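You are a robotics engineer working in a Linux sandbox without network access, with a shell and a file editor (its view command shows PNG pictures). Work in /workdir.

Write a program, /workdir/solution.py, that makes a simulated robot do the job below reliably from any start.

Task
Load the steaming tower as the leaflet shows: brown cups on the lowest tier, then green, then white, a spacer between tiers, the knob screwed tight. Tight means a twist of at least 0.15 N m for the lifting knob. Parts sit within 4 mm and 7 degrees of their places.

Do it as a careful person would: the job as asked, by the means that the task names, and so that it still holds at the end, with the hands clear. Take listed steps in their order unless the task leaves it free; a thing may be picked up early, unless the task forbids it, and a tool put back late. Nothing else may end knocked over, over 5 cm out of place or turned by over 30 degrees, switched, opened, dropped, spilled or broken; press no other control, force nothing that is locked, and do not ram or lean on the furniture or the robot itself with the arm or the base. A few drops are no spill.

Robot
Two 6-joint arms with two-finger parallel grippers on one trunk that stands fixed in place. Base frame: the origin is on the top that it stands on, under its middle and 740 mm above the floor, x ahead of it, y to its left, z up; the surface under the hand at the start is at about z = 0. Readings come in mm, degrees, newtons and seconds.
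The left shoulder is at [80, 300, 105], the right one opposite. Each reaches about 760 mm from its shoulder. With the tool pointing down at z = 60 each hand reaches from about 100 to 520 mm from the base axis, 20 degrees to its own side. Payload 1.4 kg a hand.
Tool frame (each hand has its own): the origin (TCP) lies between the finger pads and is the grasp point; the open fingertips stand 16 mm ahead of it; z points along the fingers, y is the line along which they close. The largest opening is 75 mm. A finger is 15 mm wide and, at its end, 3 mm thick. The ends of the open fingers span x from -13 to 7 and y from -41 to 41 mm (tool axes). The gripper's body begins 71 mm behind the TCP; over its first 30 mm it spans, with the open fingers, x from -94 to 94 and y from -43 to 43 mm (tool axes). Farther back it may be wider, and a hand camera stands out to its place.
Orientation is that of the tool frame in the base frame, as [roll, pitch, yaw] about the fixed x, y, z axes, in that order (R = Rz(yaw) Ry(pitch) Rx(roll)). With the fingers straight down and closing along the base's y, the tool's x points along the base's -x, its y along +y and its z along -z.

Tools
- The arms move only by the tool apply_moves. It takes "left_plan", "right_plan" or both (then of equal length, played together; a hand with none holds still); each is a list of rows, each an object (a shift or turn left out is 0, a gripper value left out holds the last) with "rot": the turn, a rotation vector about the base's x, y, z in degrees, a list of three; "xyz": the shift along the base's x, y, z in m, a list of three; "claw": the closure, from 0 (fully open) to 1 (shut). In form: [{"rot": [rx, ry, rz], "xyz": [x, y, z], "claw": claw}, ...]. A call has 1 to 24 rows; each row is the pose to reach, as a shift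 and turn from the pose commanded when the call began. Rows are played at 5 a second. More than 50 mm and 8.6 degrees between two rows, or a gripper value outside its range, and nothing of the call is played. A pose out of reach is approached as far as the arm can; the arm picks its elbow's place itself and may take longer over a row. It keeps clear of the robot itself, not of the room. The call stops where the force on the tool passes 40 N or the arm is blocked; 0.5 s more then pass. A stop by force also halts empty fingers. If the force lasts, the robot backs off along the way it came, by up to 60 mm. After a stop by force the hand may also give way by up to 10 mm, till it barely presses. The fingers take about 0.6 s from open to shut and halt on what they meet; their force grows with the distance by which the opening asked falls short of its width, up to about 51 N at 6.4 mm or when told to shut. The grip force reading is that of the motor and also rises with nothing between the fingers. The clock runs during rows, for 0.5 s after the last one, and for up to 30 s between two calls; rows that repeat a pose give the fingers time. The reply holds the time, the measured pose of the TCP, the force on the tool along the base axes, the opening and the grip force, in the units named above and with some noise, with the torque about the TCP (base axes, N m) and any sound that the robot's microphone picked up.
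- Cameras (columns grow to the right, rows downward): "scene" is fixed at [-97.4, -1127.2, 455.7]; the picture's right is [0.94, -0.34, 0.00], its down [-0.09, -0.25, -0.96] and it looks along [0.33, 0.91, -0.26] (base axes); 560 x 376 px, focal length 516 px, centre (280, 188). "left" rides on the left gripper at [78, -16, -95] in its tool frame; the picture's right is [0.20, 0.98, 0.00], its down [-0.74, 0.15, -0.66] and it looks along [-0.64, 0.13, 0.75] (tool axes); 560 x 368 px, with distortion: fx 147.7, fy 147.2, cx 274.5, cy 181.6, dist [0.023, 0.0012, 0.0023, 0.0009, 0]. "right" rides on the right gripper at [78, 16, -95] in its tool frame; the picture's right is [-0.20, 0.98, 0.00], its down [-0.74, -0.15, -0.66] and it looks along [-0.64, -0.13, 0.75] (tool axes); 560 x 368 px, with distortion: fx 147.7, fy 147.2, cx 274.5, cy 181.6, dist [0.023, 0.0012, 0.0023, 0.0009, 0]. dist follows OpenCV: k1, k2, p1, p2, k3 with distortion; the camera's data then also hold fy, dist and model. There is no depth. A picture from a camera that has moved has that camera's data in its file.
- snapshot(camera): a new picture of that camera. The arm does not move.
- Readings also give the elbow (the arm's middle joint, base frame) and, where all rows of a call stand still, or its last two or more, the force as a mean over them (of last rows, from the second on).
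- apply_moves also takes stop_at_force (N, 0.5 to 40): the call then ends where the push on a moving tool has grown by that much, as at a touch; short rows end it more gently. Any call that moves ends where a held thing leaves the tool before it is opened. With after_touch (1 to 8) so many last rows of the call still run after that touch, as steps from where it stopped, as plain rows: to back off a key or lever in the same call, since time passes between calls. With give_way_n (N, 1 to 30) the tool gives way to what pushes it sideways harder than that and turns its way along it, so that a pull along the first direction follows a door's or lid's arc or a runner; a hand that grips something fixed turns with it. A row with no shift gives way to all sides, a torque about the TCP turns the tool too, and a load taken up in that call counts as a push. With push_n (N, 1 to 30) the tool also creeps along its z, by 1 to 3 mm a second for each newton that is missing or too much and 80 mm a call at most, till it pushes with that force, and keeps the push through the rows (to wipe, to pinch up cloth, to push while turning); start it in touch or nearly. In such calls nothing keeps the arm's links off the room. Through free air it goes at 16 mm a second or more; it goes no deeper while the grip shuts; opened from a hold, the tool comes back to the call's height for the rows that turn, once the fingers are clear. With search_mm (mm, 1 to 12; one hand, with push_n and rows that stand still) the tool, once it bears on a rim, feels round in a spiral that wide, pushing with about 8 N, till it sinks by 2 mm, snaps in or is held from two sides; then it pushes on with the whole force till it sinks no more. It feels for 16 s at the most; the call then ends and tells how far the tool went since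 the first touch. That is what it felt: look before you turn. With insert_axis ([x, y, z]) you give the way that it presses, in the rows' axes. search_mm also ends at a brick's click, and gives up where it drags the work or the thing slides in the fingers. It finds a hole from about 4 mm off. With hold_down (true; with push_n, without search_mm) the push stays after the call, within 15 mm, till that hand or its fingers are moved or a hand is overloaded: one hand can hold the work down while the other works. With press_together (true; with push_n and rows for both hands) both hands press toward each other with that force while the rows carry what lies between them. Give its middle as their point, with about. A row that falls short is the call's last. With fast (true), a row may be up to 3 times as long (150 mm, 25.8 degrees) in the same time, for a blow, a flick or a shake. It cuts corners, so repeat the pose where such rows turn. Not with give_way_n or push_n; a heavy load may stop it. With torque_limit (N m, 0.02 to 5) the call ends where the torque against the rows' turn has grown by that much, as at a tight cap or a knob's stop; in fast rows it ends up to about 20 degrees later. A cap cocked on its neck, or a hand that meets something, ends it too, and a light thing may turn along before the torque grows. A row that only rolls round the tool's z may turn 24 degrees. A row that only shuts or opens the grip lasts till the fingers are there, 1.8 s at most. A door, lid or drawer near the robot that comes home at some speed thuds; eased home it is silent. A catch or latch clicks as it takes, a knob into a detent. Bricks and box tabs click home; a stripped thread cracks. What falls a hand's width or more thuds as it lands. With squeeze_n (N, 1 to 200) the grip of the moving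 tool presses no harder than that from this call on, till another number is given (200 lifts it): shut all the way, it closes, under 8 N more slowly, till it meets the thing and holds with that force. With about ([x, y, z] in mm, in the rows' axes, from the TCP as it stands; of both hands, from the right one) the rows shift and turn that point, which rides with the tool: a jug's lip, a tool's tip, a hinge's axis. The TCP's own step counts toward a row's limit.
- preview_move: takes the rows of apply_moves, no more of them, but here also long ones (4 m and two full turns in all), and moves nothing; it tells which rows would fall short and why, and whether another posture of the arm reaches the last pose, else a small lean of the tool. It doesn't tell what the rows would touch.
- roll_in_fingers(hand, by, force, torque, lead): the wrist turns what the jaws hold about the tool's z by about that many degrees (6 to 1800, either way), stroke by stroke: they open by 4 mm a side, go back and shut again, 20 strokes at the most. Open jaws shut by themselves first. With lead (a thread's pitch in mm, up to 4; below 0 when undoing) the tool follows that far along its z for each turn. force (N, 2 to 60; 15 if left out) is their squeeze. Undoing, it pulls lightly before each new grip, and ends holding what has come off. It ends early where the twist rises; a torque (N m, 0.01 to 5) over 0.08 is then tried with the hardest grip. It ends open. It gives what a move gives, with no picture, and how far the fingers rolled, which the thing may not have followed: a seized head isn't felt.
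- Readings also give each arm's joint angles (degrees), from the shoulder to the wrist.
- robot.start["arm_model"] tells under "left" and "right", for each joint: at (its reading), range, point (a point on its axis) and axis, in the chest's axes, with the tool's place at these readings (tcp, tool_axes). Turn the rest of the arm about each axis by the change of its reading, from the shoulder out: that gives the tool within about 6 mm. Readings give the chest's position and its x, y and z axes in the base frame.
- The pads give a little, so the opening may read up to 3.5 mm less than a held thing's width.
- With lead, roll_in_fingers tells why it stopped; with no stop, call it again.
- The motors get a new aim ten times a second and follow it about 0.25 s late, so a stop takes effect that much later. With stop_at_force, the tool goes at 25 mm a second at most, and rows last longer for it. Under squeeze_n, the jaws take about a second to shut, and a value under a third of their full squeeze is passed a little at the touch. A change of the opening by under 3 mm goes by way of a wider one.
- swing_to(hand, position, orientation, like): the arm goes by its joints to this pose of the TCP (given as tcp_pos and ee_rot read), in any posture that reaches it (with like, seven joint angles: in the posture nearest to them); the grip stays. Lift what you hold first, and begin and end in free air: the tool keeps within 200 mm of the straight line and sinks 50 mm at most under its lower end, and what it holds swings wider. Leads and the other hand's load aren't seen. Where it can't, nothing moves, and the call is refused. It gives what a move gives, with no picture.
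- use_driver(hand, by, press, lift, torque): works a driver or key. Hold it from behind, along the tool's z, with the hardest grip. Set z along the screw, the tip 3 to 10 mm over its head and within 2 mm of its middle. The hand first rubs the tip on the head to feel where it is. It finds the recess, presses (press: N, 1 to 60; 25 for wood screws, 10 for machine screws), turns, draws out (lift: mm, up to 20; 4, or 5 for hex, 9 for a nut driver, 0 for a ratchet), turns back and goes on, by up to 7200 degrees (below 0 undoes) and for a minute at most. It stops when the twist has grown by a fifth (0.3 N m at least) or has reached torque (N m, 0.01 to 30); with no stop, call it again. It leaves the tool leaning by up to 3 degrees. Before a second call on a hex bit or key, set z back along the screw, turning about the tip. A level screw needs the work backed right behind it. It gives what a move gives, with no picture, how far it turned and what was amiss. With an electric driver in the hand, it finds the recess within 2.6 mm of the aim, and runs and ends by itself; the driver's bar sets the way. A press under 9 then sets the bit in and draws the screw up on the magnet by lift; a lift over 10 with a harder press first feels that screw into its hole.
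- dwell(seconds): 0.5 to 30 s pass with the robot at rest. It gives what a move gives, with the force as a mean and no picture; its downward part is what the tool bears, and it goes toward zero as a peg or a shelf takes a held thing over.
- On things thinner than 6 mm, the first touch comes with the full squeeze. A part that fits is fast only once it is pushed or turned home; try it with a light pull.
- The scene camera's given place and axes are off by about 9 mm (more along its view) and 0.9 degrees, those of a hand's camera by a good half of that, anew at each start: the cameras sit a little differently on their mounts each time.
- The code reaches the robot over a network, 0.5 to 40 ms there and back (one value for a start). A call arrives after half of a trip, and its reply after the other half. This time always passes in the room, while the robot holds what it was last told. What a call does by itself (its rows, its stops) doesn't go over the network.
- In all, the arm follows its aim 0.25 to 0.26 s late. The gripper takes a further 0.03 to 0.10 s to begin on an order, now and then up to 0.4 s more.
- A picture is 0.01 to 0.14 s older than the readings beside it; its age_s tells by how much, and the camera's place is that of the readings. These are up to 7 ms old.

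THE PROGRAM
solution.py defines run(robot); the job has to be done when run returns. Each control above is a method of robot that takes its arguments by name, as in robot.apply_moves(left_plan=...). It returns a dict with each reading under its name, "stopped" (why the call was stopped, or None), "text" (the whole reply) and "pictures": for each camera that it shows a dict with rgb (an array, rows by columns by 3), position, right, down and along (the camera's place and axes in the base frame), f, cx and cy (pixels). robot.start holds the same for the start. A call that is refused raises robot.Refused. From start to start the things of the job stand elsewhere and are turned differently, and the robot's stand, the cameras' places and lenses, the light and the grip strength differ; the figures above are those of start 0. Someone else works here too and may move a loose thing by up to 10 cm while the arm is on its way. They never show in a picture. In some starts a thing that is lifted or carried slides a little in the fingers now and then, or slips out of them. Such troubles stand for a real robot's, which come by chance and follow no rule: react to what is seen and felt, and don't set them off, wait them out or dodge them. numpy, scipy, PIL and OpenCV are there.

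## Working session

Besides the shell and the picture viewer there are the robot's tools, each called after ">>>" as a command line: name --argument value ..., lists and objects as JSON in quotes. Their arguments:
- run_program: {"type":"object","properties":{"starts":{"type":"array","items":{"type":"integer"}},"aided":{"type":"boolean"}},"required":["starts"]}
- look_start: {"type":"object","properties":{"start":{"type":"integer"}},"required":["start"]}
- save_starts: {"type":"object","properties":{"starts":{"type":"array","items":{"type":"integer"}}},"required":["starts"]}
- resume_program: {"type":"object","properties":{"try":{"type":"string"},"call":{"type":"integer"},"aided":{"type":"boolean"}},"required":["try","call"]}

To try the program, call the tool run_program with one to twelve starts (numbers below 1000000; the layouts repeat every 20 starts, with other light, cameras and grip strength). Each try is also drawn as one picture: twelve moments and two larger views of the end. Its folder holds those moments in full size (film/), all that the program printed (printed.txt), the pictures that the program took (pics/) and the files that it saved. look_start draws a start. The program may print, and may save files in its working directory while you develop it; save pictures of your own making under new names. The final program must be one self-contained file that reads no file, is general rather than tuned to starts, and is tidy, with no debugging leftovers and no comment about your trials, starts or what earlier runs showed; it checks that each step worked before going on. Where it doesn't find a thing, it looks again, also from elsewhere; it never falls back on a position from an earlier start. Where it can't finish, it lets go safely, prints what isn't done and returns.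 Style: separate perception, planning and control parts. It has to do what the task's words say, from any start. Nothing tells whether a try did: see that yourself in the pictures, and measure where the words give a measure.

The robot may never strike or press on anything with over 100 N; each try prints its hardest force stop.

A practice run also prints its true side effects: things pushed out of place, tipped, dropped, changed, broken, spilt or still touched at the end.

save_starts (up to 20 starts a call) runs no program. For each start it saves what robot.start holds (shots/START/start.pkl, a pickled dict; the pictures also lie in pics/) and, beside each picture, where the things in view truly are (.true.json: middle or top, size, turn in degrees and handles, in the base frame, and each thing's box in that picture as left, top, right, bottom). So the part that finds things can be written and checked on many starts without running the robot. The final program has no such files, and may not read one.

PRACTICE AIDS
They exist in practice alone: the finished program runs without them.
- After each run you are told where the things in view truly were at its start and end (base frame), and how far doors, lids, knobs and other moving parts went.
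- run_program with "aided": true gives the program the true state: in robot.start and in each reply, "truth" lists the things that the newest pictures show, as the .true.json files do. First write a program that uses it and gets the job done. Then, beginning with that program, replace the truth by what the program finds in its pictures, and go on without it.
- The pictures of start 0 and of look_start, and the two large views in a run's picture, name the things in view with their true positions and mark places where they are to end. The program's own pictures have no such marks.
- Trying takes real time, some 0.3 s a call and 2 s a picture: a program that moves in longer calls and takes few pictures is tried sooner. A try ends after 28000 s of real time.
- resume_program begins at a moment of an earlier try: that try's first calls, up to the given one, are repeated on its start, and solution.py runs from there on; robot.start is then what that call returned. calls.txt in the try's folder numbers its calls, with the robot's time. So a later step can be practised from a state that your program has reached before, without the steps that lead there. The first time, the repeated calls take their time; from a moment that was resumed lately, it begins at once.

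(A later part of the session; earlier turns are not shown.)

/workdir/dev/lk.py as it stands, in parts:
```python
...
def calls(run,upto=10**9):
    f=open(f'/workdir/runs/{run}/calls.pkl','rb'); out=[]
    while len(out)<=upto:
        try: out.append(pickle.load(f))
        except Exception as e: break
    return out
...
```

```bash
cd /workdir; cat src/40_plan.py
```

```text
# ======================================================================================
# Planning
# ======================================================================================


class Hitch(Exception):
    """A step did not work out; it can be tried again after a new look."""


class NoWay(Hitch):
    """A move cannot be planned, so nothing has moved."""


@dataclass(frozen=True)
class Grip:
    height: float       # of the pinch, over the part's face
    depth: float        # of the pinch, ahead of the TCP
    width: float
    opening: float
    squeeze: float      # N


GRIPS = {**dict.fromkeys(CUPS, Grip(-2.5, 8.0, 52.0, 70.0, 14.0)),
         "spacer": Grip(-5.0, 9.0, 20.5, 42.0, 30.0),
         "tier": Grip(HUB_TOP - 3.5, 10.0, 24.0, 44.0, 200.0),
         "knob": Grip(-9.0, 8.0, 28.5, 48.0, 30.0)}
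LOW_GRIPS = {**dict.fromkeys(CUPS, Grip(-10.0, 11.5, 52.0, 70.0, 14.0)),    # for parts that have fallen over
             "spacer": Grip(-13.0, 10.0, 20.5, 42.0, 20.0),
             "tier": GRIPS["tier"],
             "knob": Grip(-9.0, 11.0, 28.5, 48.0, 20.0)}
PINCH_X = -1.0
TILTS = np.arange(-25, 41, 5) * DEG
YAWS = np.arange(48) * np.pi / 24
HOVER = 40.0
RELEASE = 12.0      # how much the jaws open to let go
JOINT_MARGIN = 1.5 * DEG
# The mast and each arm's first link, as cylinders (x, y, radius, top).
ROBOT_CYLINDERS = [(0, 0, 50, 140), (0, 0, 30, 900), (30, 0, 33, 900),
                   *((*shoulder(hand)[:2], *size) for hand in SIDE for size in ((58, 150), (46, 200)))]


def raised(pose, by):
    return shift(z=by) @ pose


def pinch(kind, tilt):
    """A part's pose in the tool frame when it is pinched with the hand tilted about the jaws' line."""
    grip = GRIPS[kind]
    return shift(PINCH_X, 0, grip.depth) @ turn(Y, tilt - np.pi) @ shift(z=-grip.height)


def stance_of(hand, pose):
    """A tool pose as bearing, distance and height from the arm's foot, then roll, tilt and bank."""
    out = pose[:2, 3] - shoulder(hand)[:2]
    bearing = np.arctan2(out[1], out[0])
    angles = Rotation.from_matrix((turn(Z, -bearing) @ pose @ turn(Y, np.pi))[:3, :3]).as_euler("ZYX")
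    return np.r_[bearing, norm(out), pose[2, 3], angles * [1, -1, 1]]


def pose_of(hand, stances):
    bearing, distance, height, roll, tilt, bank = np.moveaxis(np.asarray(stances, float), -1, 0)
    poses = turn(Z, bearing + roll) @ turn(Y, -tilt) @ turn(X, bank) @ turn(Y, np.pi)
    poses[..., :3, 3] = np.stack([distance * np.cos(bearing), distance * np.sin(bearing), height], axis=-1)
    return shift(*shoulder(hand)[:2]) @ poses


def reach(model, poses, most_lean=0.0):
    """Joint angles for a list of poses, each leaning outward as little as it must; NaN if none do."""
    leans = np.arange(0, most_lean + 1e-6, 0.5 * DEG)[:, None]
    out = poses[:, :2, 3] - shoulder(model.hand)[:2]
    bearing = turn(Z, np.arctan2(out[:, 1], out[:, 0]))
    options = bearing @ turn(Y, -leans) @ inverse(bearing) @ poses
    options[..., :3, 3] = poses[:, :3, 3]
    joints = model.joints(options)
    fits = within_limits(joints, JOINT_MARGIN)
    return np.where(fits.any(0)[:, None], joints[fits.argmax(0), range(len(poses))], np.nan)


def nodded(joints, by):
    """Joint angles with the tool raised by the shoulder alone."""
    return joints - np.eye(6)[1] * by / (norm(chain(joints)[:2, 3]) - SHOULDER_OFFSET)


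def surface(pieces, pitch=9.0):
    """Points spread over the faces of convex pieces."""
    points = []
    for corners in pieces:
        for a, b, c in corners[ConvexHull(corners).simplices]:
            count = int(max(norm(b - a), norm(c - a)) / pitch * 2) + 1
            points += [a + (i * (b - a) + j * (c - a)) / count for i in range(count + 1) for j in range(count + 1 - i)]
    points = np.vstack([*pieces, points])
    return points[np.unique((points / pitch).round(), axis=0, return_index=True)[1]]


@functools.cache
def hand_surface(hand, opening):
    return surface(hand_pieces(hand, opening))


def load_surface(load):
    """Points on the underside and sides of a held part, in the tool frame."""
    radius, foot = RADIUS[load.kind], -FACE[load.kind]
    under = grid(radius, 7).reshape(-1, 3)
    under = under[norm(under) < (0.6 * radius if load.kind in CUPS else radius)] + [0, 0, foot]
    return carry(load.pose, np.vstack([under, radius * compass(48) + [0, 0, foot / 2], shell(load.kind)]))


class Space:
    """The obstacles at one moment."""

    def __init__(self, world, without=()):
        self.room, self.post = world.room, carry(world.tower.pose, np.array([0, 0, STUD_TOP]))
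        self.cylinders = np.array(ROBOT_CYLINDERS + [
            (*part.pose[:2, 3], radius, part.pose[2, 3] + top)
            for part in world.parts() if part not in without for radius, top in part.cylinders()], np.float32)

    def distance(self, points, ease=0.0):
        """From points to the nearest obstacle; the table and the discs count as lower by ease."""
        x, y, z = np.moveaxis(points, -1, 0).astype(np.float32)
        nearest = np.minimum(self.room.clearance(points), z + ease)
        for cx, cy, radius, top in self.cylinders:
            if max(x.min() - cx, cx - x.max(), y.min() - cy, cy - y.max()) < radius + 55 and z.min() < top + 55:
                above = z - top + (ease if radius == RADIUS["tier"] else 0)
                nearest = np.minimum(nearest, np.maximum(np.sqrt((x - cx) ** 2 + (y - cy) ** 2) - radius, above))
        return nearest

    def spare(self, model, joints, opening, load=None):
        """For each posture, the room left round hand and load beyond the least that they need."""
        local = hand_surface(model.hand, 4 * round(opening / 4))
        need, ease = 2 + 0.035 * norm(local), np.maximum(16 - 0.4 * norm(local - [0, 0, 16]), 0)
        if load:
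            local = np.vstack([local, load_surface(load)])
            need, ease = (np.pad(a, (0, len(local) - len(a)), constant_values=v) for a, v in ((need, 2), (ease, 0)))
        spare, valid = np.full(len(joints), -np.inf), np.isfinite(joints).all(1)
        if valid.any():
            tools = model.tool(joints[valid])
            points = local @ tools[:, :3, :3].transpose(0, 2, 1) + tools[:, None, :3, 3]
            spare[valid] = np.minimum((self.distance(points, ease) - need).min(1),
                                      self.distance(forearm(model.hand, joints[valid])).min(1) - 45)
        return spare

    def crowding(self, model, joints, load=None):
        """How deep hand and load are in the zone where the post may be if the tower has been moved."""
        local = np.vstack(hand_pieces(model.hand, 60) + ([load_surface(load)] if load else []))
        tools = model.tool(joints)
        points = local @ tools[:, :3, :3].transpose(0, 2, 1) + tools[:, None, :3, 3] - self.post
        return np.maximum(np.minimum(110 - norm(points[..., :2]), 18 - points[..., 2]).max(1), 0)


def forearm(hand, joints):
    """Points along the forearm and wrist."""
    q = joints.T
    elbow = (shift(*shoulder(hand)) @ turn(Z, q[0]) @ shift(SHOULDER_OFFSET) @ turn(Y, q[1])
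             @ shift(*UPPER_ARM) @ turn(Y, q[2]))
    frames = [elbow @ shift(FOREARM[0], 0, z) for z in np.linspace(40, FOREARM[2], 6)]
    frames += [frames[-1] @ turn(Y, q[3]) @ shift(x, 0, WRIST[2]) for x in (0, -45)]
    return np.stack([frame[:, :3, 3] for frame in frames], axis=1)


def trace(model, stances, most_lean):
    """Joint angles in small steps along a line of stances."""
    line = []
    for a, b in zip(stances, stances[1:]):
        length = max(abs(b - a) * [max(a[1], b[1]), 1, 1, 100, 100, 100])
        line.append(np.linspace(a, b, int(np.ceil(length / 10)) + 1)[1:])
    return reach(model, pose_of(model.hand, np.vstack([*line, stances[-1:]])), most_lean)


def most_lean(load):
    return (15 if load and load.kind in CUPS else 25 if load else 40) * DEG


def routes(first, last):
    """Lines of stances that lead from one stance to another."""
    yield [first, last]
    for share in (0, 0.3, 0.6):
        via = np.r_[first[:2] + share * (last - first)[:2], min(first[2], last[2]), last[3:]]
        yield [first, via, last]
        yield [first, via, np.r_[via[:2], last[2:]], last]
    for inward, low in itertools.product((600, 400, 320, 240, 170), (0, 100, 135, 170, 200)):
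        high = max(low, first[2], last[2])
        ends = [np.r_[end[:2], max(end[2], min(high, 720 - 1.2 * end[1])), end[3:]] for end in (first, last)]
        inner = [np.r_[end[0], np.clip(end[1], 170, inward), high, end[3:]] for end in (first, last)]
        if low in (0, high):
            yield [first, ends[0], *inner, ends[1], last]
            yield [first, *inner, last]
        else:
            # Some turns of the hand are within the wrist's range only low down.
            turns = [[np.r_[place[:2], low, end[3:]] for end in (first, last)] for place in inner]
            yield [first, *turns[0], np.r_[inner[0][:3], last[3:]], inner[1], last]
            yield [first, inner[0], np.r_[inner[1][:3], first[3:]], *turns[1], last]


def plan_route(space, model, start, goal, opening, load=None, wary=True):
    """A clear way between two tool poses, as joint angles; a load is carried low, and a wary
    way keeps wide of the post. If need be, it begins and ends with a step aside."""
    first, last = stance_of(model.hand, start), stance_of(model.hand, goal)
    best, least, cramped = None, np.inf, 2000
    for asides in itertools.product((0, -70, 70), repeat=2):
        for route in routes(*(end + np.eye(6)[0] * aside / end[1] for end, aside in zip((first, last), asides))):
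            joints = trace(model, np.array([first, *route, last]), most_lean(load))
            if np.isnan(joints).any():
                continue
            cost = np.maximum(model.tool(joints)[:, 2, 3] * bool(load) / 80, 1) ** 2
            cost = cost.sum() + wary * space.crowding(model, joints, load).sum() / 10
            if cost < least:
                spare = space.spare(model, joints, opening, load)
                steps = np.arange(len(joints))
                wanted = np.minimum(np.minimum(spare[0] + 2 * steps, spare[-1] + 2 * steps[::-1]), 18)
                cost += 3 * np.maximum(wanted - spare, 0).sum() + cramped * (spare < np.minimum(wanted - 3, 5)).any()
                if cost < least and (spare > np.minimum(wanted - 3, 0)).all():
                    best, least = joints, cost
        if least < cramped and asides[1] >= 0:
            break
    if best is None:
        raise NoWay("no clear way was found")
    return best


def plan_viewpoint(space, model, view, tower, tried, opening, load):
    """A pose near the first one tried from where the camera sees the tower past hand and load."""
    poses = np.array([shift(*way) @ tried[0] for far in (35, 70, 130, 170, 210) for way in far * compass(16)])
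    poses[:, 2, 3] = max(tried[0][2, 3], 178)
    joints = reach(model, poses, most_lean(load))
    view, best, least = copy.copy(view), tried[0], np.inf
    for k in np.flatnonzero(space.spare(model, joints, opening, load) > 12):
        view.camera = model.camera(joints[k])
        vents = view.sample(tower.pose @ tower.deck(), VENTS[None])[1].sum()
        apart = [norm((poses[k] - pose)[:2, 3]) for pose in tried]
        cost = apart[0] + norm(view.eye(tower.pose)[:2]) - 25 * min(vents, 16)
        if min(apart) > 30 * len(tried) and cost < least:
            best, least = poses[k], cost
    return best


def plan_inspection(space, model, place):
    """Up to three poses from where the camera sees a place closely, from different sides."""
    stances = [np.r_[stance_of(model.hand, shift(*place + aside))[:2], height, roll, 0, 0]
               for aside in np.vstack([np.zeros(3), 45 * compass(6), 90 * compass(8), 150 * compass(8)])
               for height in (100, 140, 180) for roll in np.arange(-90, 91, 30) * DEG]
    joints = reach(model, pose_of(model.hand, stances), most_lean(None))
    usable = np.flatnonzero(space.spare(model, joints, 70) > 12)
    if not len(usable):
        return []
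    tools, eyes = model.tool(joints[usable]), model.camera(joints[usable])[:, :3, 3]
    x, y, z = np.einsum("ki,kij->jk", place - eyes, tools[:, :3, :3])
    past_fingers = (abs(x / z + 0.38) < 0.14) & (abs(y / z) < 0.5)
    hidden = np.clip(1 - space.distance(np.linspace(place, eyes, 16)[3:]).min(0) / 25, 0, 1)
    costs = norm(place - eyes) + 500 * ~past_fingers + 300 * hidden + 20 * space.crowding(model, joints[usable])
    ways, chosen = (place - eyes) / norm(place - eyes)[:, None], set()
    for _ in range(3):
        chosen.add(usable[costs.argmin()])
        costs += 400 * np.maximum(1 - norm(ways - ways[costs.argmin()]) / 0.65, 0)
    return pose_of(model.hand, sorted((stances[k] for k in chosen), key=lambda stance: stance[3]))


def approach_costs(space, model, tools, rise, opening):
    """How awkward it is to come straight down to each tool pose from so far above; inf if impossible."""
    shape, tools = tools.shape[:-2], tools.reshape(-1, 4, 4)
    joints = np.array([reach(model, raised(tools, by), lean) for by, lean in rise])
    joints[:, np.isnan(joints).any(axis=(0, 2))] = np.nan
    spare = np.full(len(tools), np.inf)
    for level in joints:
        alive = spare > 0
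        spare[alive] = np.minimum(spare[alive], space.spare(model, level[alive], opening))
    margin = np.minimum(joints[0] - JOINT_LOW, JOINT_HIGH - joints[0]).min(1)
    cost = (np.maximum(12 - spare, 0) ** 2 / 12 + np.maximum(6 - margin / DEG, 0) + abs(joints[0, :, 5])
            + np.maximum(68 - joints[..., 2].min(0) / DEG, 0) ** 2 / 150)
    return np.where(spare > 0, cost, np.inf).reshape(shape)


TABLE_RISE = ((0, 0), (HOVER, 8 * DEG))


def release_height(kind, seat, hold):
    """How far over its seat a part must be let go, to keep the fingertips off the disc and the post off the hand."""
    if kind == "knob":
        return 0.0
    if kind in CUPS:
        return max(1 - SEATED_RIM - carry(inverse(hold), box((-5, 5), (-35, 35), [16]))[:, 2].min(), 0.0)
    headroom = (hold[2, 3] + 61) / abs(hold[2, 2]) - 3 * abs(hold[0, 2]) - 7
    return max(STUD_TOP - headroom - seat[2, 3], 0.0)


def contact_height(kind, seat):
    """How far over its seat a part first needs to be exactly in line."""
    return 0.0 if kind in CUPS else (STUD_TOP if kind == "knob" else POST_TOP) + FACE[kind] - seat[2, 3]


def entry_height(kind, seat):
    """How far over its seat a part hangs clear of the tower."""
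    return 32.0 if kind in CUPS else STUD_TOP + FACE[kind] + 6 - seat[2, 3]


def tower_rise(kind, seat, hold, reserve=0.0):
    """The heights over a seat that a part passes, and how much it may lean there."""
    lean, lowest = 0 if reserve else 2.5 * DEG, release_height(kind, seat, hold)
    return ((lowest - reserve / 2, lean), (max(contact_height(kind, seat), lowest) + reserve, lean),
            (entry_height(kind, seat) + reserve, lean + (8 if kind in CUPS else 4) * DEG))


def tools_at(pose, holds):
    """The tool poses, for each yaw, that have a part at a pose."""
    return pose @ turn(Z, YAWS) @ inverse(holds)[..., None, :, :]


def elbow_room(space, points):
    """The level distance from places on the table to the nearest obstacle."""
    x, y, radius, _ = space.cylinders.T
    return np.minimum(space.room.clearance(points * [1, 1, 0]),
                      (norm(points[:, None, :2] - np.c_[x, y]) - radius).min(1))


def free_places(space, kind, count, hands, near=()):
    """Roomy places on the table, those first that suit some hands and are near some points."""
    points = grid(460, 20).reshape(-1, 3) + [300, 0, 0]
    points = points[np.all([norm(points) > 130, *(norm((points - shoulder(hand))[:, :2]) > 205 for hand in SIDE)], 0)]
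    room = elbow_room(space, points) - RADIUS[kind]
    cost = (sum(abs(norm((points - shoulder(hand))[:, :2]) - 300) for hand in hands)
            + sum(norm((points - point)[:, :2]) for point in near) - 4 * np.minimum(room, 50))
    chosen = []
    for k in np.argsort(cost):
        if len(chosen) < count and room[k] > 12 and all(norm(points[k] - other) > 70 for other in chosen):
            chosen.append(points[k])
    return chosen


def repeat_costs(failed, hand, tools):
    """A penalty on tool poses that are like grasps that have failed."""
    unlike = [norm(gap(grasp, tools.reshape(-1, 4, 4)) / np.repeat([30, 0.4], 3))
              for failed_hand, grasp in failed if failed_hand == hand]
    return sum(25 * np.exp(-np.reshape(distance, tools.shape[:-2]) ** 2) for distance in unlike)


@dataclass
class Transfer:
    cost: float = np.inf
    hand: str = None
    part: Part = None
    hold: np.ndarray = None     # the part's pose in the tool frame
    seat: np.ndarray = None     # on the tower, in its frame
    spot: np.ndarray = None     # on the table, where it cannot go there in one move


class Planner:
    """Chooses the part, hand, grasp and seat for the next part of a kind."""

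    def __init__(self, world, models, kind, failed=()):
        self.world, self.models, self.kind, self.failed = world, models, kind, failed
        self.holds = pinch(kind, TILTS)
        eyes = (turn(Z, YAWS) @ inverse(self.holds)[:, None])[..., :2, :]
        self.grasp_costs = {}
        for hand in models:
            # A tier is best held so that the camera looks at the tower through one of its holes.
            x, y = np.moveaxis(eyes @ MOUNT[hand][:, 3], -1, 0)
            blindness = (kind == "tier") * 1.5 * (1 - np.cos(4 * np.arctan2(y, x)))
            self.grasp_costs[hand] = (TILTS[:, None] / (10 * DEG) - 0.6) ** 2 + blindness

    def table_costs(self, hand, pose, without):
        return approach_costs(Space(self.world, without), self.models[hand], tools_at(pose, self.holds),
                              TABLE_RISE, GRIPS[self.kind].opening)

    def pick_costs(self, hand, part):
        """As table_costs, shunning grasps that hide the part from the camera or are like those that failed."""
        costs, tools = self.table_costs(hand, part.pose, [part]), tools_at(part.pose, self.holds)
        sight = np.linspace(part.pose[:3, 3], (raised(tools, HOVER) @ MOUNT[hand])[..., :3, 3], 12)[3:]
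        costs += 10 * (Space(self.world, [part]).distance(sight).min(0) < 8)
        return costs + repeat_costs(self.failed, hand, tools)

    def seat_costs(self, hand, seat):
        space, pose = Space(self.world), self.world.tower.pose @ seat
        costs = np.array([approach_costs(space, self.models[hand], tools_at(pose, hold),
                                         tower_rise(self.kind, seat, hold, 4), GRIPS[self.kind].width + RELEASE)
                          for hold in self.holds])
        if self.kind == "knob":
            strokes = [plan_stroke(space, self.models[hand], raised(pose, THREAD_LENGTH), hold) for hold in self.holds]
            costs += [[max(30 - len(stroke), 0) / 3] for stroke in strokes]
        return costs

    def best_ending(self, costs):
        """The least cost of putting down each grasp; a tier fits in four turns, the others in any."""
        ways = 4 if self.kind == "tier" else len(YAWS)
        return np.tile(costs.reshape(len(TILTS), ways, -1).min(1), ways)

    def transfer(self, hand, part, costs, **target):
        costs = costs + self.grasp_costs[hand]
        tilt, yaw = np.unravel_index(costs.argmin(), costs.shape)
        return Transfer(costs[tilt, yaw], hand, part, self.holds[tilt] @ turn(Z, -YAWS[yaw]), **target)

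    def choose(self):
        """The next transfer, leaving seats for the other parts that they too can reach."""
        parts, seats = self.world.sure(self.kind), self.world.tower.seats(self.kind)
        picks = {(hand, part): self.pick_costs(hand, part) for hand in self.models for part in parts}
        ends = {(hand, k): self.best_ending(self.seat_costs(hand, seat))
                for hand in self.models for k, seat in enumerate(seats)}
        direct = {(part, k): min((self.transfer(hand, part, picks[hand, part] + ends[hand, k], seat=seat)
                                  for hand in self.models), key=lambda move: move.cost)
                  for part in parts for k, seat in enumerate(seats)}
        order = min(itertools.permutations(range(len(seats)), len(parts)), default=[0] * len(parts),
                    key=lambda order: sum(min(direct[pair].cost, 40) for pair in zip(parts, order)))
        best = min((direct[pair] for pair in zip(parts, order)), key=lambda move: move.cost, default=Transfer())
        for part, k in zip(parts, order):
            if best.cost > 22:
                best = min(best, self.relay(part, k, picks, ends), key=lambda move: move.cost)
        if np.isinf(best.cost):
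            raise NoWay(f"no {self.kind} is within reach")
        return best

    def relay(self, part, seat, picks, ends):
        """A transfer to a place on the table from where a second one reaches the seat."""
        best = Transfer()
        hands = [*self.models, min(self.models, key=lambda hand: picks[hand, part].min())]
        for place in free_places(Space(self.world, [part]), self.kind, 8, hands):
            spot = upright(place, FACE[self.kind])
            there = {hand: self.table_costs(hand, spot, [part]) for hand in self.models}
            for step in range(0, len(YAWS) // 4, 2) if self.kind == "tier" else [0]:
                turned = {hand: np.roll(costs, -step, axis=1) for hand, costs in there.items()}
                onward = min(self.transfer(hand, part, turned[hand] + ends[hand, seat]).cost for hand in self.models)
                for hand in self.models:
                    costs = picks[hand, part] + self.best_ending(turned[hand]) + onward + 12
                    move = self.transfer(hand, part, costs, spot=spot @ turn(Z, YAWS[step]))
                    best = min(best, move, key=lambda move: move.cost)
        return best


ATTITUDES = (turn(Z, YAWS)[:, None] @ turn(Y, np.arange(130, 231, 5) * DEG)).reshape(-1, 4, 4)     # with level jaws


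def plan_gathering(space, model, part, failed):
    """The cost and the tool pose for taking a fallen part, with the fingers as nearly along its axis as may be."""
    grip = LOW_GRIPS[part.kind]
    tools = shift(*carry(part.pose, np.array([0, 0, grip.height]))) @ ATTITUDES @ shift(-PINCH_X, 0, -grip.depth)
    axis = part.pose[:3, 2] @ tools[:, :3, :3]
    costs = (approach_costs(space, model, tools, TABLE_RISE, grip.opening) + repeat_costs(failed, model.hand, tools)
             + 400 * abs(axis[:, 1]) + 100 * np.arccos(np.clip(-axis[:, 2], -1, 1)))
    return costs.min(), tools[costs.argmin()]


def plan_standing(space, model, load, places):
    """The pose in which to leave a held part at one of some places, as nearly upright as the hand can tilt."""
    poses = ATTITUDES @ load.pose
    axes = poses[:, :3, 2]
    poses[:, :3, 3] = axes * FACE[load.kind] / 2 + np.outer(rest_height(load.kind, axes), [0, 0, 1])
    leans, best, least = np.arccos(np.clip(axes[:, 2], -1, 1)), None, np.inf
    for rank, place in enumerate(places):
        there = shift(*place[:2]) @ poses
        costs = approach_costs(space, model, there @ inverse(load.pose), TABLE_RISE, GRIPS[load.kind].opening)
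        # A part that is left lying will have to be taken again with the opposite tilt.
        by_yaw = costs.reshape(len(YAWS), -1)
        again = np.minimum(by_yaw[:, ::-1], np.roll(by_yaw, len(YAWS) // 2, axis=0)).ravel()
        costs += rank + 100 * leans + np.minimum(again, 20) * (leans > 45 * DEG)
        if costs.min() < least:
            best, least = there[costs.argmin()], costs.min()
    if best is None:
        raise NoWay("no free place is in reach")
    return best


def plan_feeling(space, model, tower, seat):
    """A tool pose, in the tower's frame, whose jaws would pinch a spacer on a seat."""
    tools = tools_at(seat, pinch("spacer", TILTS)).reshape(-1, 4, 4)
    rise = ((0, 0), (25, 0), (entry_height("spacer", seat), 6 * DEG))
    costs = approach_costs(space, model, tower.pose @ tools, rise, GRIPS["spacer"].opening)
    if np.isinf(costs.min()):
        raise NoWay("the post cannot be felt")
    return tools[costs.argmin()]


def plan_stroke(space, model, knob, hold, start=None):
    """A clockwise run of tool poses through which a grasp can turn the knob: from a start, or else the longest."""
    middle = -stance_of(model.hand, knob @ inverse(hold))[3]
    tools = knob @ turn(Z, middle + np.arange(110, -111, -5) * DEG) @ inverse(hold)
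    free = np.all([space.spare(model, reach(model, raised(tools, by)), GRIPS["knob"].opening) > -3
                   for by in (2, -3)], axis=0)
    if start is not None:
        here = norm(gap(start, tools)[:, 3:]).argmin()
        return tools[here:here + 1 + np.cumprod(free[here + 1:]).sum()]
    runs = ndimage.label(free)[0]
    return tools[free & (runs == np.bincount(runs, free).argmax())]


def plan_twisting(space, models, knob, favourite):
    """The hand and the grasp that allow long strokes with little tilt."""
    def merit(hand, tilt):
        stroke = 5 * DEG * len(plan_stroke(space, models[hand], knob, pinch("knob", tilt)))
        return stroke - 2 * abs(tilt) + 10 * (hand == favourite and stroke > 60 * DEG)

    hand, tilt = max(itertools.product(models, TILTS), key=lambda choice: merit(*choice))
    return hand, pinch("knob", tilt)


def plan_setting(space, model, load, poses, rise):
    """Of the poses where a held part may go, and its turns there, the easiest."""
    yaws = YAWS[::len(YAWS) // 4] if load.kind == "tier" else YAWS
    goals = np.array(poses)[:, None] @ turn(Z, yaws)
    costs = approach_costs(space, model, goals @ inverse(load.pose), rise, GRIPS[load.kind].width + RELEASE)
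    costs += 8 * (np.arange(len(poses)) > 0)[:, None]
    k, yaw = np.unravel_index(costs.argmin(), costs.shape)
    if np.isinf(costs[k, yaw]):
        raise NoWay(f"the {load.kind}'s place is out of reach with this grasp")
    return k, yaws[yaw]
```

```bash
cd /workdir/dev; cat wrap.py; cat > t53.py <<'E'
from lk import *
C=calls('021_start233',70)
print(type(C[0]), C[0].keys() if hasattr(C[0],'keys') else [type(x) for x in C[0]])
E
python t53.py; sed -n 325,470p ../runs/021_start232/log.txt | cut -c1-170
```

```text
"""Dev only: logs calls, pictures and the program's state."""
import pickle,time,copy,functools,traceback,numpy as np,cv2,sol
from sol import *
np.set_printoptions(precision=1,suppress=True,linewidth=220)
class Proxy:
    def __init__(s,r): s.r=r; s.start=r.start; s.Refused=r.Refused; s.n=0; s.f=open('calls.pkl','wb'); s.truth=r.start.get('truth'); s.t=0; pickle.dump(('start',{},dict(r.start)),s.f)
    def __getattr__(s,name):
        def call(**kw):
            r=getattr(s.r,name)(**kw); s.n+=1; s.t=r.get('time_s',s.t)
            if name=='snapshot': s.truth=r.get('truth')
            pickle.dump((name,kw,dict(r)),s.f); s.f.flush()
            for l in r['text'].split('\n'):
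                if r.get('stopped') and l.startswith('time'): say('STOPPED',r['stopped'],[(k,r[k]) for k in r if k.endswith(('torque','width'))])
                if 'sound' in l.lower() or 'heard' in l.lower(): say('SOUND',l)
            return r
        return call
P=None;LOG=None;JOB=None
def say(*a): print('[%d %.0f]'%(P.n,P.t),*a,file=LOG,flush=True)
def v6(T): return np.r_[T[:3,3],Rotation.from_matrix(T[:3,:3]).as_rotvec(degrees=True)]
def hook(o,name,after=None,before=None):
    f=getattr(o,name,None)
    if f is None: return
    def g(*a,**k):
        b=before(*a,**k) if before else None
        try: r=f(*a,**k)
        except Hitch as e:
            if not hasattr(e,'said'): say('HITCH in',name,e); e.said=1
            raise
        if after: after(r,b,*a,**k)
        return r
    setattr(o,name,g)
def freeze(job):
    j=copy.copy(job); j.arms={h:copy.copy(a) for h,a in job.arms.items()}
    for a in j.arms.values(): a.robot=None; a.reply={k:v for k,v in a.reply.items() if k!='pictures'}
    j.active=job.active and j.arms[job.active.hand]; j.world=copy.copy(job.world); j.world.room=None; j.robot=j.hitches=None
    return j
def install(robot,log='log.txt'):
    global P,LOG
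    P=robot if type(robot).__name__=='Replay' else Proxy(robot); LOG=open(log,'w'); looks=open('looks.pkl','wb')
    def looked(v,b,job,arm):
        tag=[f.name for f in traceback.extract_stack() if f.filename.endswith('sol.py')][2:]
        pickle.dump(dict(n=P.n,shot=arm.last_shot,tag='/'.join(tag),job=freeze(job),truth=P.truth),looks); looks.flush()
    hook(Arm,'shoot',lambda r,b,a:setattr(a,'last_shot',r)); hook(Job,'look',looked)
    def surveyed(r,b,job):
        room=copy.copy(job.world.room); room.cells=room.unknown=None; room.distance=room.distance.astype(np.float32); pickle.dump(room,open('room.pkl','wb')); say('tower',v6(job.world.tower.pose),{k[:5]:[p.votes for p in job.world.loose(k)] for k in World.COUNT})
    hook(Job,'survey',surveyed)
    hook(Planner,'choose',lambda m,b,p:say('PLAN',p.kind,m.hand,'cost %.0f'%m.cost,m.part and m.part.pose[:2,3],m.hold is not None and 'tilt %d'%round(np.arcsin(-m.hold[0,2])/DEG),'seat',None if m.seat is None else m.seat[:3,3],'spot',None if m.spot is None else m.spot[:2,3]))
    hook(Arm,'glide',lambda r,b,a,pose,*x,**k:say('  glide z%.1f'%pose[2,3],'miss',a.miss(pose)[:3],a.miss(pose)[3:]/DEG,'F',np.array(a.reply.get(a.hand+'_mean force',0)),'w',a.opening))
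    hook(Arm,'close',lambda r,b,a,*x:say('  closed',a.opening,a.reply[a.hand+'_grasp_force']))
    hook(Job,'check_load',lambda r,b,j,a:say('  hold',a.load.pose[:3,3],'d',(a.load.pose-b)[:3,3],v6(a.load.pose@inverse(b))[3:],'w',a.opening),lambda j,a:a.load.pose.copy())
    hook(Tower,'track',lambda r,b,t,*x,**k:say('  track',r,np.r_[(t.pose-b)[:2,3],wrap(yaw_of(t.pose)-yaw_of(b))/DEG]),lambda t,*x,**k:t.pose.copy())
    for n in ('travel','pick','bring','confirm','stroke','tighten','right','add','set_down','thread','lower'): hook(Job,n)
    def tr(p,r=100): return [(x['name'][:6],*np.round(np.subtract(x['centre'],[p[0],p[1],0]),1).tolist(),x['yaw'],x.get('tilt')) for x in P.truth or [] if norm(np.subtract(x['centre'][:2],p[:2]))<r]
    def placed(r,b,j,a,*x):
        p=j.world.tower.pose@j.world.tower.stack[-1].pose; say('PLACED',j.world.tower.stack[-1].kind,tr(p[:3,3],20))
    hook(Job,'place',placed)
    hook(Job,'search',lambda r,b,j,k:b and say('FOUND',r and (middle_of(k,r.pose),round(lean_of(r.pose)/DEG),tr(middle_of(k,r.pose),30))),lambda j,k:j.world.lacks(k) and not say('SEARCH',k,[p.votes for p in j.world.loose(k)])); hook(Job,'inspect',lambda r,b,j,p:say('INSPECTED',p,len(r))); hook(Job,'set_down',lambda r,b,j,a,p:say('SETDOWN',p[:3,3],round(lean_of(p)/DEG),tr(p[:3,3],40))); hook(Job,'recover',None,lambda *x:say('RECOVER'))
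    F=lambda a:np.array(a.reply.get(a.hand+'_mean force',a.reply[a.hand+'_wrist_force']))
    hook(Arm,'nod',lambda r,b,a,by,**k:say('  nod %.1f moved'%by,(a.tool-b)[:3,3],'F',F(a)),lambda a,*x,**k:a.tool)
    hook(Arm,'feel_down',lambda r,b,a:say('  FEEL moved',(a.tool-b)[:3,3]),lambda a,*x,**k:a.tool)
    hook(Arm,'wind',lambda r,b,a,t,*x:say('  wind',r,'of',5*len(t)-5,'did %.0f'%((yaw_of(b)-yaw_of(a.tool))/DEG%360),'z %.1f'%a.tool[2,3],'F',F(a),'T',a.reply[a.hand+'_torque'][2],'lag6 %.1f'%((a.aim-a.joints)[5]/DEG),(np.array(x[0][-15:])*100).astype(int),[t for t in tr(a.tool[:3,3],20) if t[0] in('tower ','liftin')]),lambda a,*x,**k:a.tool)
    return P
<class 'tuple'> [<class 'str'>, <class 'dict'>, <class 'dict'>]
[457 660]   track 22 [-0.3  1.1 -0. ]
[457 660] PLACED white cup [('bean c', 0.3, -2.2, 20.0, 6.0, 0), ('pandan', 0.3, -0.2, 63.0, -87.0, 0), ('shrimp', 0.3, -2.2, 106.0, -55.0, 0)]
[457 660] PLAN white cup right cost 17 [ 424.6 -182.2] tilt -5 seat [  0. -50. 100.] spot None
[462 671]   track 0 [0. 0. 0.]
[463 672]   glide z47.6 miss [-1.8 -0.9 -2.7] [ 0.2  1.  -0.1] F [0.5 0.9 1. ] w 70.1
[464 674]   glide z47.6 miss [ 0.7 -0.1  1.1] [ 0.4 -0.  -0.1] F [3.6 1.3 0.3] w 70.1
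[465 675]   glide z31.6 miss [-0.9 -0.5  2.1] [ 0.4  0.2 -0.1] F [-0.3  0.3  1.4] w 70.1
[466 676]   glide z31.6 miss [-1.3 -1.1  0.6] [ 0.4  0.4 -0.3] F [-1.6 -0.2  0.4] w 70.1
[468 679]   closed 51.2 10.6
[470 681]   glide z76.6 miss [ 0.2  0.3 -0.1] [-0.1 -0.   0.3] F [-0.   0.1 -2.3] w 51.2
[471 681]   hold [-1.5  0.2  5.6] d [-0.1  0.2  0.1] [0. 0. 0.] w 51.2
[474 690]   hold [-1.5  0.2  5.8] d [-0.   0.1  0.2] [ 0. -0.  0.] w 51.2
[474 690]   track 0 [0. 0. 0.]
[476 692]   hold [-1.5  0.2  5.6] d [ 0.   0.  -0.2] [0. 0. 0.] w 51.2
[476 692]   track 18 [ 1.7  1.6 -0.1]
[478 693]   hold [-1.5  0.3  5.8] d [-0.   0.   0.2] [ 0. -0.  0.] w 51.2
[478 693]   track 14 [-1.  -1.6 -0.1]
[479 695]   glide z145.3 miss [ 5.9 12.4  1.6] [ 3.1 -2.   0. ] F [-0.9 -0.9 -0.5] w 51.2
[480 696]   glide z145.3 miss [ 5.7 13.   2. ] [ 3.2 -2.1  0. ] F [-0.2 -0.8 -1.6] w 51.2
[481 698]   glide z145.3 miss [ 5.5 12.6  1.7] [ 3. -2.  0.] F [1.5 4.  0.5] w 51.2
[481 698] HITCH in lower the hand does not get to its place
[481 698] RECOVER
[482 699]   glide z170.0 miss [0.1 0.3 3.9] [ 3.6 -1.5  0.1] F [1.8 4.5 1.7] w 51.2
[485 712]   hold [-1.5  0.4  5.5] d [ 0.   0.1 -0.4] [0. 0. 0.] w 51.2
[485 712]   track 0 [0. 0. 0.]
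[487 715]   glide z37.7 miss [-0.6  0.1  0.7] [-0.3  0.1  0.4] F [0.  0.1 0.7] w 51.2
[488 716]   glide z30.7 miss [-1.4 -0.5  1.3] [-0.6  0.7  0.3] F [-0.8 -0.7  1. ] w 51.2
[490 719]   glide z70.6 miss [-1.6 -1.   0.2] [-0.3  0.6  0.2] F [ 0.1 -0.  -1.4] w 64.4
[491 719]   track 0 [0. 0. 0.]
[491 719] SETDOWN [ 399.9 -179.9   26.2] 1 [('shrimp', -0.9, -0.1, 13.0, -88.0, 0)]
[492 719]   track 0 [0. 0. 0.]
[492 719] PLAN white cup right cost 18 [ 399.2 -180.5] tilt -5 seat [  0. -50. 100.] spot None
[495 723]   track 0 [0. 0. 0.]
[496 725]   glide z47.6 miss [-0.7 -0.1  1.8] [-0.1 -0.1  0. ] F [-0.3  0.3  1. ] w 70.2
[497 726]   glide z31.6 miss [-1.5 -0.4 -0.2] [-0.2  0.   0. ] F [0.2 0.4 1. ] w 70.2
[498 727]   glide z31.6 miss [-0.5 -0.2  0.3] [-0.2 -0.2 -0. ] F [0.2 0.3 0.7] w 70.2
[500 729]   closed 51.2 9.3
[502 731]   glide z76.4 miss [-1.8 -0.9 -2.5] [-0.1  0.5  0.4] F [ 0.6  0.1 -1.9] w 51.2
[503 731]   hold [0.4 0.2 5.6] d [-0.1  0.2  0.2] [-0. -0.  0.] w 51.2
[506 740]   hold [0.4 0.3 5.5] d [-0.   0.1 -0.1] [0. 0. 0.] w 51.2
[506 740]   track 0 [0. 0. 0.]
[508 743]   hold [0.3 0.4 5.7] d [-0.   0.   0.2] [0. 0. 0.] w 51.2
[508 743]   track 14 [ 0.7 -0.1 -0. ]
[510 745]   hold [0.3 0.4 5.6] d [-0.  0. -0.] [0. 0. 0.] w 51.2
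[510 745]   track 16 [-1.8 -0.4  0.2]
[511 746]   glide z144.9 miss [ 5.3 11.5 -3.1] [ 2.6 -1.1 -0. ] F [-1.2 -1.8 -1.5] w 51.2
[512 748]   glide z144.9 miss [ 5.3 11.6  4.3] [ 3.2 -1.5  0.2] F [ 1.4  3.3 -0.6] w 51.2
[513 749]   glide z144.9 miss [ 4.8  9.9 -2.4] [ 2.3 -1.   0.1] F [-1.4 -2.8 -2.2] w 51.2
[513 749] HITCH in lower the hand does not get to its place
[513 749] RECOVER
[514 751]   glide z170.0 miss [0.5 1.7 3.8] [ 4.2 -1.8 -0.1] F [1.4 4.2 1.7] w 51.2
[517 763]   hold [0.3 0.4 5.5] d [ 0.   0.  -0.2] [0. 0. 0.] w 51.2
[517 763]   track 0 [0. 0. 0.]
[519 766]   glide z37.5 miss [2.5 0.7 1.5] [-0.2 -0.4  0.5] F [-0.2  0.4  1. ] w 51.2
[520 767]   glide z37.5 miss [-2.7 -0.8 -0.1] [-0.7  0.9  0.1] F [-1.9 -0.4 -0.3] w 51.2
[521 768]   glide z37.5 miss [1.9 0.6 0.1] [-0.4  0.1  0.2] F [ 2.   0.9 -0.9] w 51.2
[522 770]   glide z37.5 miss [-4.7 -1.7  0.9] [-0.9  1.5  0.1] F [-0.   0.2 -1.5] w 51.2
[523 771]   glide z30.5 miss [-4.  -1.3  0.1] [-1.   1.7  0.1] F [-4.  -1.2  0.5] w 51.2
[525 774]   glide z70.1 miss [-1.  -0.7 -1.6] [-0.2  0.5  0.2] F [ 0.7  0.4 -1.3] w 64.3
[526 774]   track 0 [0. 0. 0.]
[526 774] SETDOWN [ 400.1 -179.9   26.1] 0 [('shrimp', -3.1, -0.1, 13.0, -35.0, 0)]
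[527 774]   track 0 [0. 0. 0.]
[527 774] PLAN white cup right cost 18 [ 396.8 -180.8] tilt -5 seat [  0. -50. 100.] spot None
[530 778]   track 0 [0. 0. 0.]
[531 780]   glide z47.6 miss [-0.   0.6  2.2] [ 0.5 -0.2 -0.1] F [-0.3 -0.1  0.6] w 70.3
[532 781]   glide z31.6 miss [0.4 0.5 0.4] [ 0.4 -0.2 -0.2] F [ 0.1 -0.4  1.3] w 70.3
[534 784]   closed 51.2 10.3
[536 786]   glide z75.7 miss [-1.6 -1.5 -0.1] [-0.2  0.4 -0. ] F [ 0.5 -0.  -2.2] w 51.2
[537 786]   hold [0.  0.2 4.7] d [-0.1  0.2 -0.1] [-0.  0.  0.] w 51.2
[540 793]   hold [0.  0.3 4.8] d [-0.   0.1  0.1] [-0.  0.  0.] w 51.2
[540 793]   track 14 [ 1.   0.1 -0.2]
[542 795]   hold [-0.   0.3  5. ] d [-0.   0.   0.2] [-0.  0. -0.] w 51.2
[542 795]   track 16 [0.5 1.2 0.1]
[543 796]   glide z144.3 miss [ 4.5 12.5  4. ] [ 3.1 -1.8  0.2] F [-0.8 -0.8 -0.3] w 51.2
[544 798]   glide z144.3 miss [ 4.8 11.2 -0.7] [ 2.4 -1.6  0. ] F [ 0.8  1.4 -0.9] w 51.2
[545 799]   glide z144.3 miss [ 4.6 11.4  1.9] [ 2.6 -1.7  0. ] F [ 1.2  3.  -0.5] w 51.2
[545 799] HITCH in lower the hand does not get to its place
[545 799] RECOVER
[546 801]   glide z170.0 miss [-0.2  0.3  4.7] [ 3.6 -1.6 -0.1] F [1.5 4.3 1.5] w 51.2
[549 813]   hold [-0.   0.4  4.8] d [-0.   0.1 -0.2] [-0.  0.  0.] w 51.2
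[549 813]   track 0 [0. 0. 0.]
[551 816]   glide z36.8 miss [-2.1 -0.5 -0.6] [-0.2  0.4  0.5] F [-0.7  0.3  0.3] w 51.2
[552 817]   glide z36.8 miss [0.6 0.8 0.4] [-0.1 -0.2 -0.2] F [ 2.3  1.7 -0.9] w 51.2
[553 818]   glide z29.8 miss [-2.  -0.5  0.5] [-0.4  0.8  0. ] F [-2.6 -0.5  1.4] w 51.2
[555 821]   glide z68.8 miss [-3.6 -1.8  0.1] [-0.4  1.1  0.2] F [-0.1  0.3 -1.4] w 64.1
[556 821]   track 0 [0. 0. 0.]
[556 821] SETDOWN [ 380.  -180.    26.1] 0 [('shrimp', -1.0, -0.0, 13.0, -88.0, 0)]
[557 821]   track 0 [0. 0. 0.]
[557 821] PLAN white cup right cost 19 [ 378.4 -180.7] tilt -5 seat [  0. -50. 100.] spot None
[560 827]   track 0 [0. 0. 0.]
[561 829]   glide z47.6 miss [ 0.9 -0.4 -0.7] [-0.  -0.  -0.2] F [ 0.  -0.7  1. ] w 70.1
[562 830]   glide z31.6 miss [1.3 0.7 1.8] [ 0.  -0.1  0.1] F [ 0.6 -0.4  0.7] w 70.1
[563 831]   glide z31.6 miss [-2.9 -2.   0.7] [-0.7  1.  -0.4] F [-0.7 -1.1  0.6] w 70.1
[565 832]   glide z31.6 miss [ 0.1 -0.8 -1.1] [-0.7  0.7 -0.4] F [-1.2 -0.7  0.8] w 70.1
[566 835]   closed 51.5 10.4
[568 837]   glide z75.6 miss [-3.3 -2.9 -0.6] [-0.4  0.6 -0.1] F [-0.1  0.7 -2.2] w 51.5
[569 837]   hold [-0.9 -0.1  4.7] d [ 0.  -0.1  0.1] [ 0.  0. -0.] w 51.5
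[571 841]   hold [-0.9 -0.2  4.8] d [ 0.  -0.   0.2] [ 0. -0. -0.] w 51.5
[571 841]   track 14 [-0.6 -1.6 -0.1]
[573 842]   hold [-0.9 -0.2  4.8] d [ 0. -0. -0.] [ 0. -0.  0.] w 51.5
[573 842]   track 16 [ 1.1  1.2 -0.1]
[574 844]   glide z144.2 miss [ 3.6 11.  -0.2] [ 2.9 -1.6  0.1] F [-0.5 -1.6 -1.2] w 51.5
[575 846]   glide z144.2 miss [ 3.1  7.5 -1.6] [ 2.  -1.6  0.1] F [ 1.5  3.  -0.5] w 51.5
[576 847]   glide z144.2 miss [3.1 7.3 1.9] [ 2.5 -1.8 -0.1] F [2.  3.7 0.2] w 51.5
[576 847] HITCH in lower the hand does not get to its place
[576 847] RECOVER
[577 848]   glide z170.0 miss [2.1 2.7 1. ] [ 3.4 -1.7 -0. ] F [1.7 4.3 1.6] w 51.5
[580 861]   hold [-0.9 -0.2  4.7] d [ 0.   0.  -0.1] [ 0. -0.  0.] w 51.5
[580 861]   track 0 [0. 0. 0.]
[582 864]   glide z37.0 miss [-0.1  0.2  1.9] [-0.  -0.2  0.1] F [-0.4  0.2  0.5] w 51.5
[583 865]   glide z30.0 miss [-3.1 -0.9 -0.3] [-0.6  1.2  0. ] F [-1.3  0.   1.3] w 51.5
[585 868]   glide z69.7 miss [-2.8 -1.9  2.8] [-0.3  0.8  0.2] F [-0.2 -0.  -2.1] w 64.4
[586 868]   track 0 [0. 0. 0.]
[586 868] SETDOWN [ 379.9 -179.9   26.2] 1 [('shrimp', -2.9, -0.1, 13.0, 168.0, 0)]
[587 868]   track 0 [0. 0. 0.]
[587 868] PLAN white cup right cost 19 [ 376.7 -181.1] tilt -5 seat [  0. -50. 100.] spot None
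[590 874]   track 0 [0. 0. 0.]
[591 876]   glide z47.6 miss [-0.   0.2  0.3] [-0.3  0.   0.1] F [-0.1 -0.1  1. ] w 70.3
[592 877]   glide z31.6 miss [-0.1  0.7  1.1] [-0.3 -0.3  0.3] F [0.  0.  0.9] w 70.3
[594 880]   closed 51.3 10.1
[596 882]   glide z77.1 miss [-4.9 -0.7 -1.5] [-0.   0.8 -0.2] F [-0.1  0.5 -2.4] w 51.3
[597 882]   hold [-0.9  0.1  6.2] d [-0.   0.1  0.1] [-0.  0.  0.] w 51.3
[602 897]   hold [-0.9  0.2  6.1] d [ 0.   0.  -0.1] [-0. -0. -0.] w 51.3
[602 897]   track 14 [-1.5 -1.1 -0.1]
[604 899]   hold [-0.9  0.2  6.3] d [-0.  -0.   0.2] [-0. -0. -0.] w 51.3
[604 899]   track 14 [0.6 0.2 0.1]
[605 900]   glide z145.6 miss [ 3.5  9.1 -2.3] [ 2.4 -1.1  0.1] F [ 0.4 -0.   0.1] w 51.3
[606 902]   glide z145.6 miss [3.6 8.2 2. ] [ 2.7 -1.4  0. ] F [ 1.4  2.6 -0.4] w 51.3
[607 903]   glide z145.6 miss [2.6 7.5 0.6] [ 2.6 -1.3  0.1] F [-0.1 -0.9 -0.8] w 51.3
[608 905]   glide z133.6 miss [ 4.9 10.5  3.1] [ 1.8 -1.1  0.1] F [-1.8 -5.1 -2.9] w 51.3
[609 906]   glide z133.6 miss [-0.1 -1.6 -0.7] [-0.1 -0.4  0.1] F [2.  4.7 1.2] w 51.3
[610 907]   glide z133.6 miss [-1.2 -2.3 -1.7] [-0.2 -0.3  0.2] F [-0.5 -2.6 -1.9] w 51.3
[611 908]   glide z125.6 miss [ 0.2 -0.3 -0.4] [-0.4 -0.3 -0.2] F [-1.4 -3.2  0.6] w 51.3
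[612 908]   hold [-0.9  0.2  6.3] d [0. 0. 0.] [ 0. -0.  0.] w 51.3
[614 911]   glide z157.7 miss [4.2 5.5 6.4] [ 4.5 -2.9 -0.1] F [ 0.2  0.1 -1.1] w 64.4
[615 911]   track 22 [2.  1.3 0. ]
[615 911] PLACED white cup [('pandan', -3.7, -2.1, 63.0, 9.0, 0), ('shrimp', -2.7, -2.1, 106.0, 70.0, 0)]
[615 911] PLAN knob left cost 9 [451.8 140.6] tilt 5 seat [  0.    0.  127.7] spot None
[623 933]   track 14 [-1.4 -2.3  0.1]
[625 935]   track 0 [0. 0. 0.]
[626 937]   glide z42.9 miss [-0.4 -0.4 -0.6] [-0.1  0.4 -0.1] F [0.3 0.2 1.4] w 47.9
[627 938]   glide z26.9 miss [-1.8 -0.1  0.2] [-0.1  0.1 -0.1] F [1.1 0.  1.1] w 47.9
[628 940]   glide z26.9 miss [-0.8  0.1 -0.3] [ 0.2 -0.1 -0.1] F [-0.7  0.2  0.3] w 47.9
[630 942]   closed 29.0 26.2
[632 943]   glide z71.7 miss [ 0.9 -0.3 -2.8] [-0.1  0.3  0. ] F [ 0.2 -0.2 -1.8] w 29.0
[633 943]   hold [-1.3  0.1 -1.2] d [ 0.1  0.1 -0. ] [-0. -0.  0.] w 29.0
```

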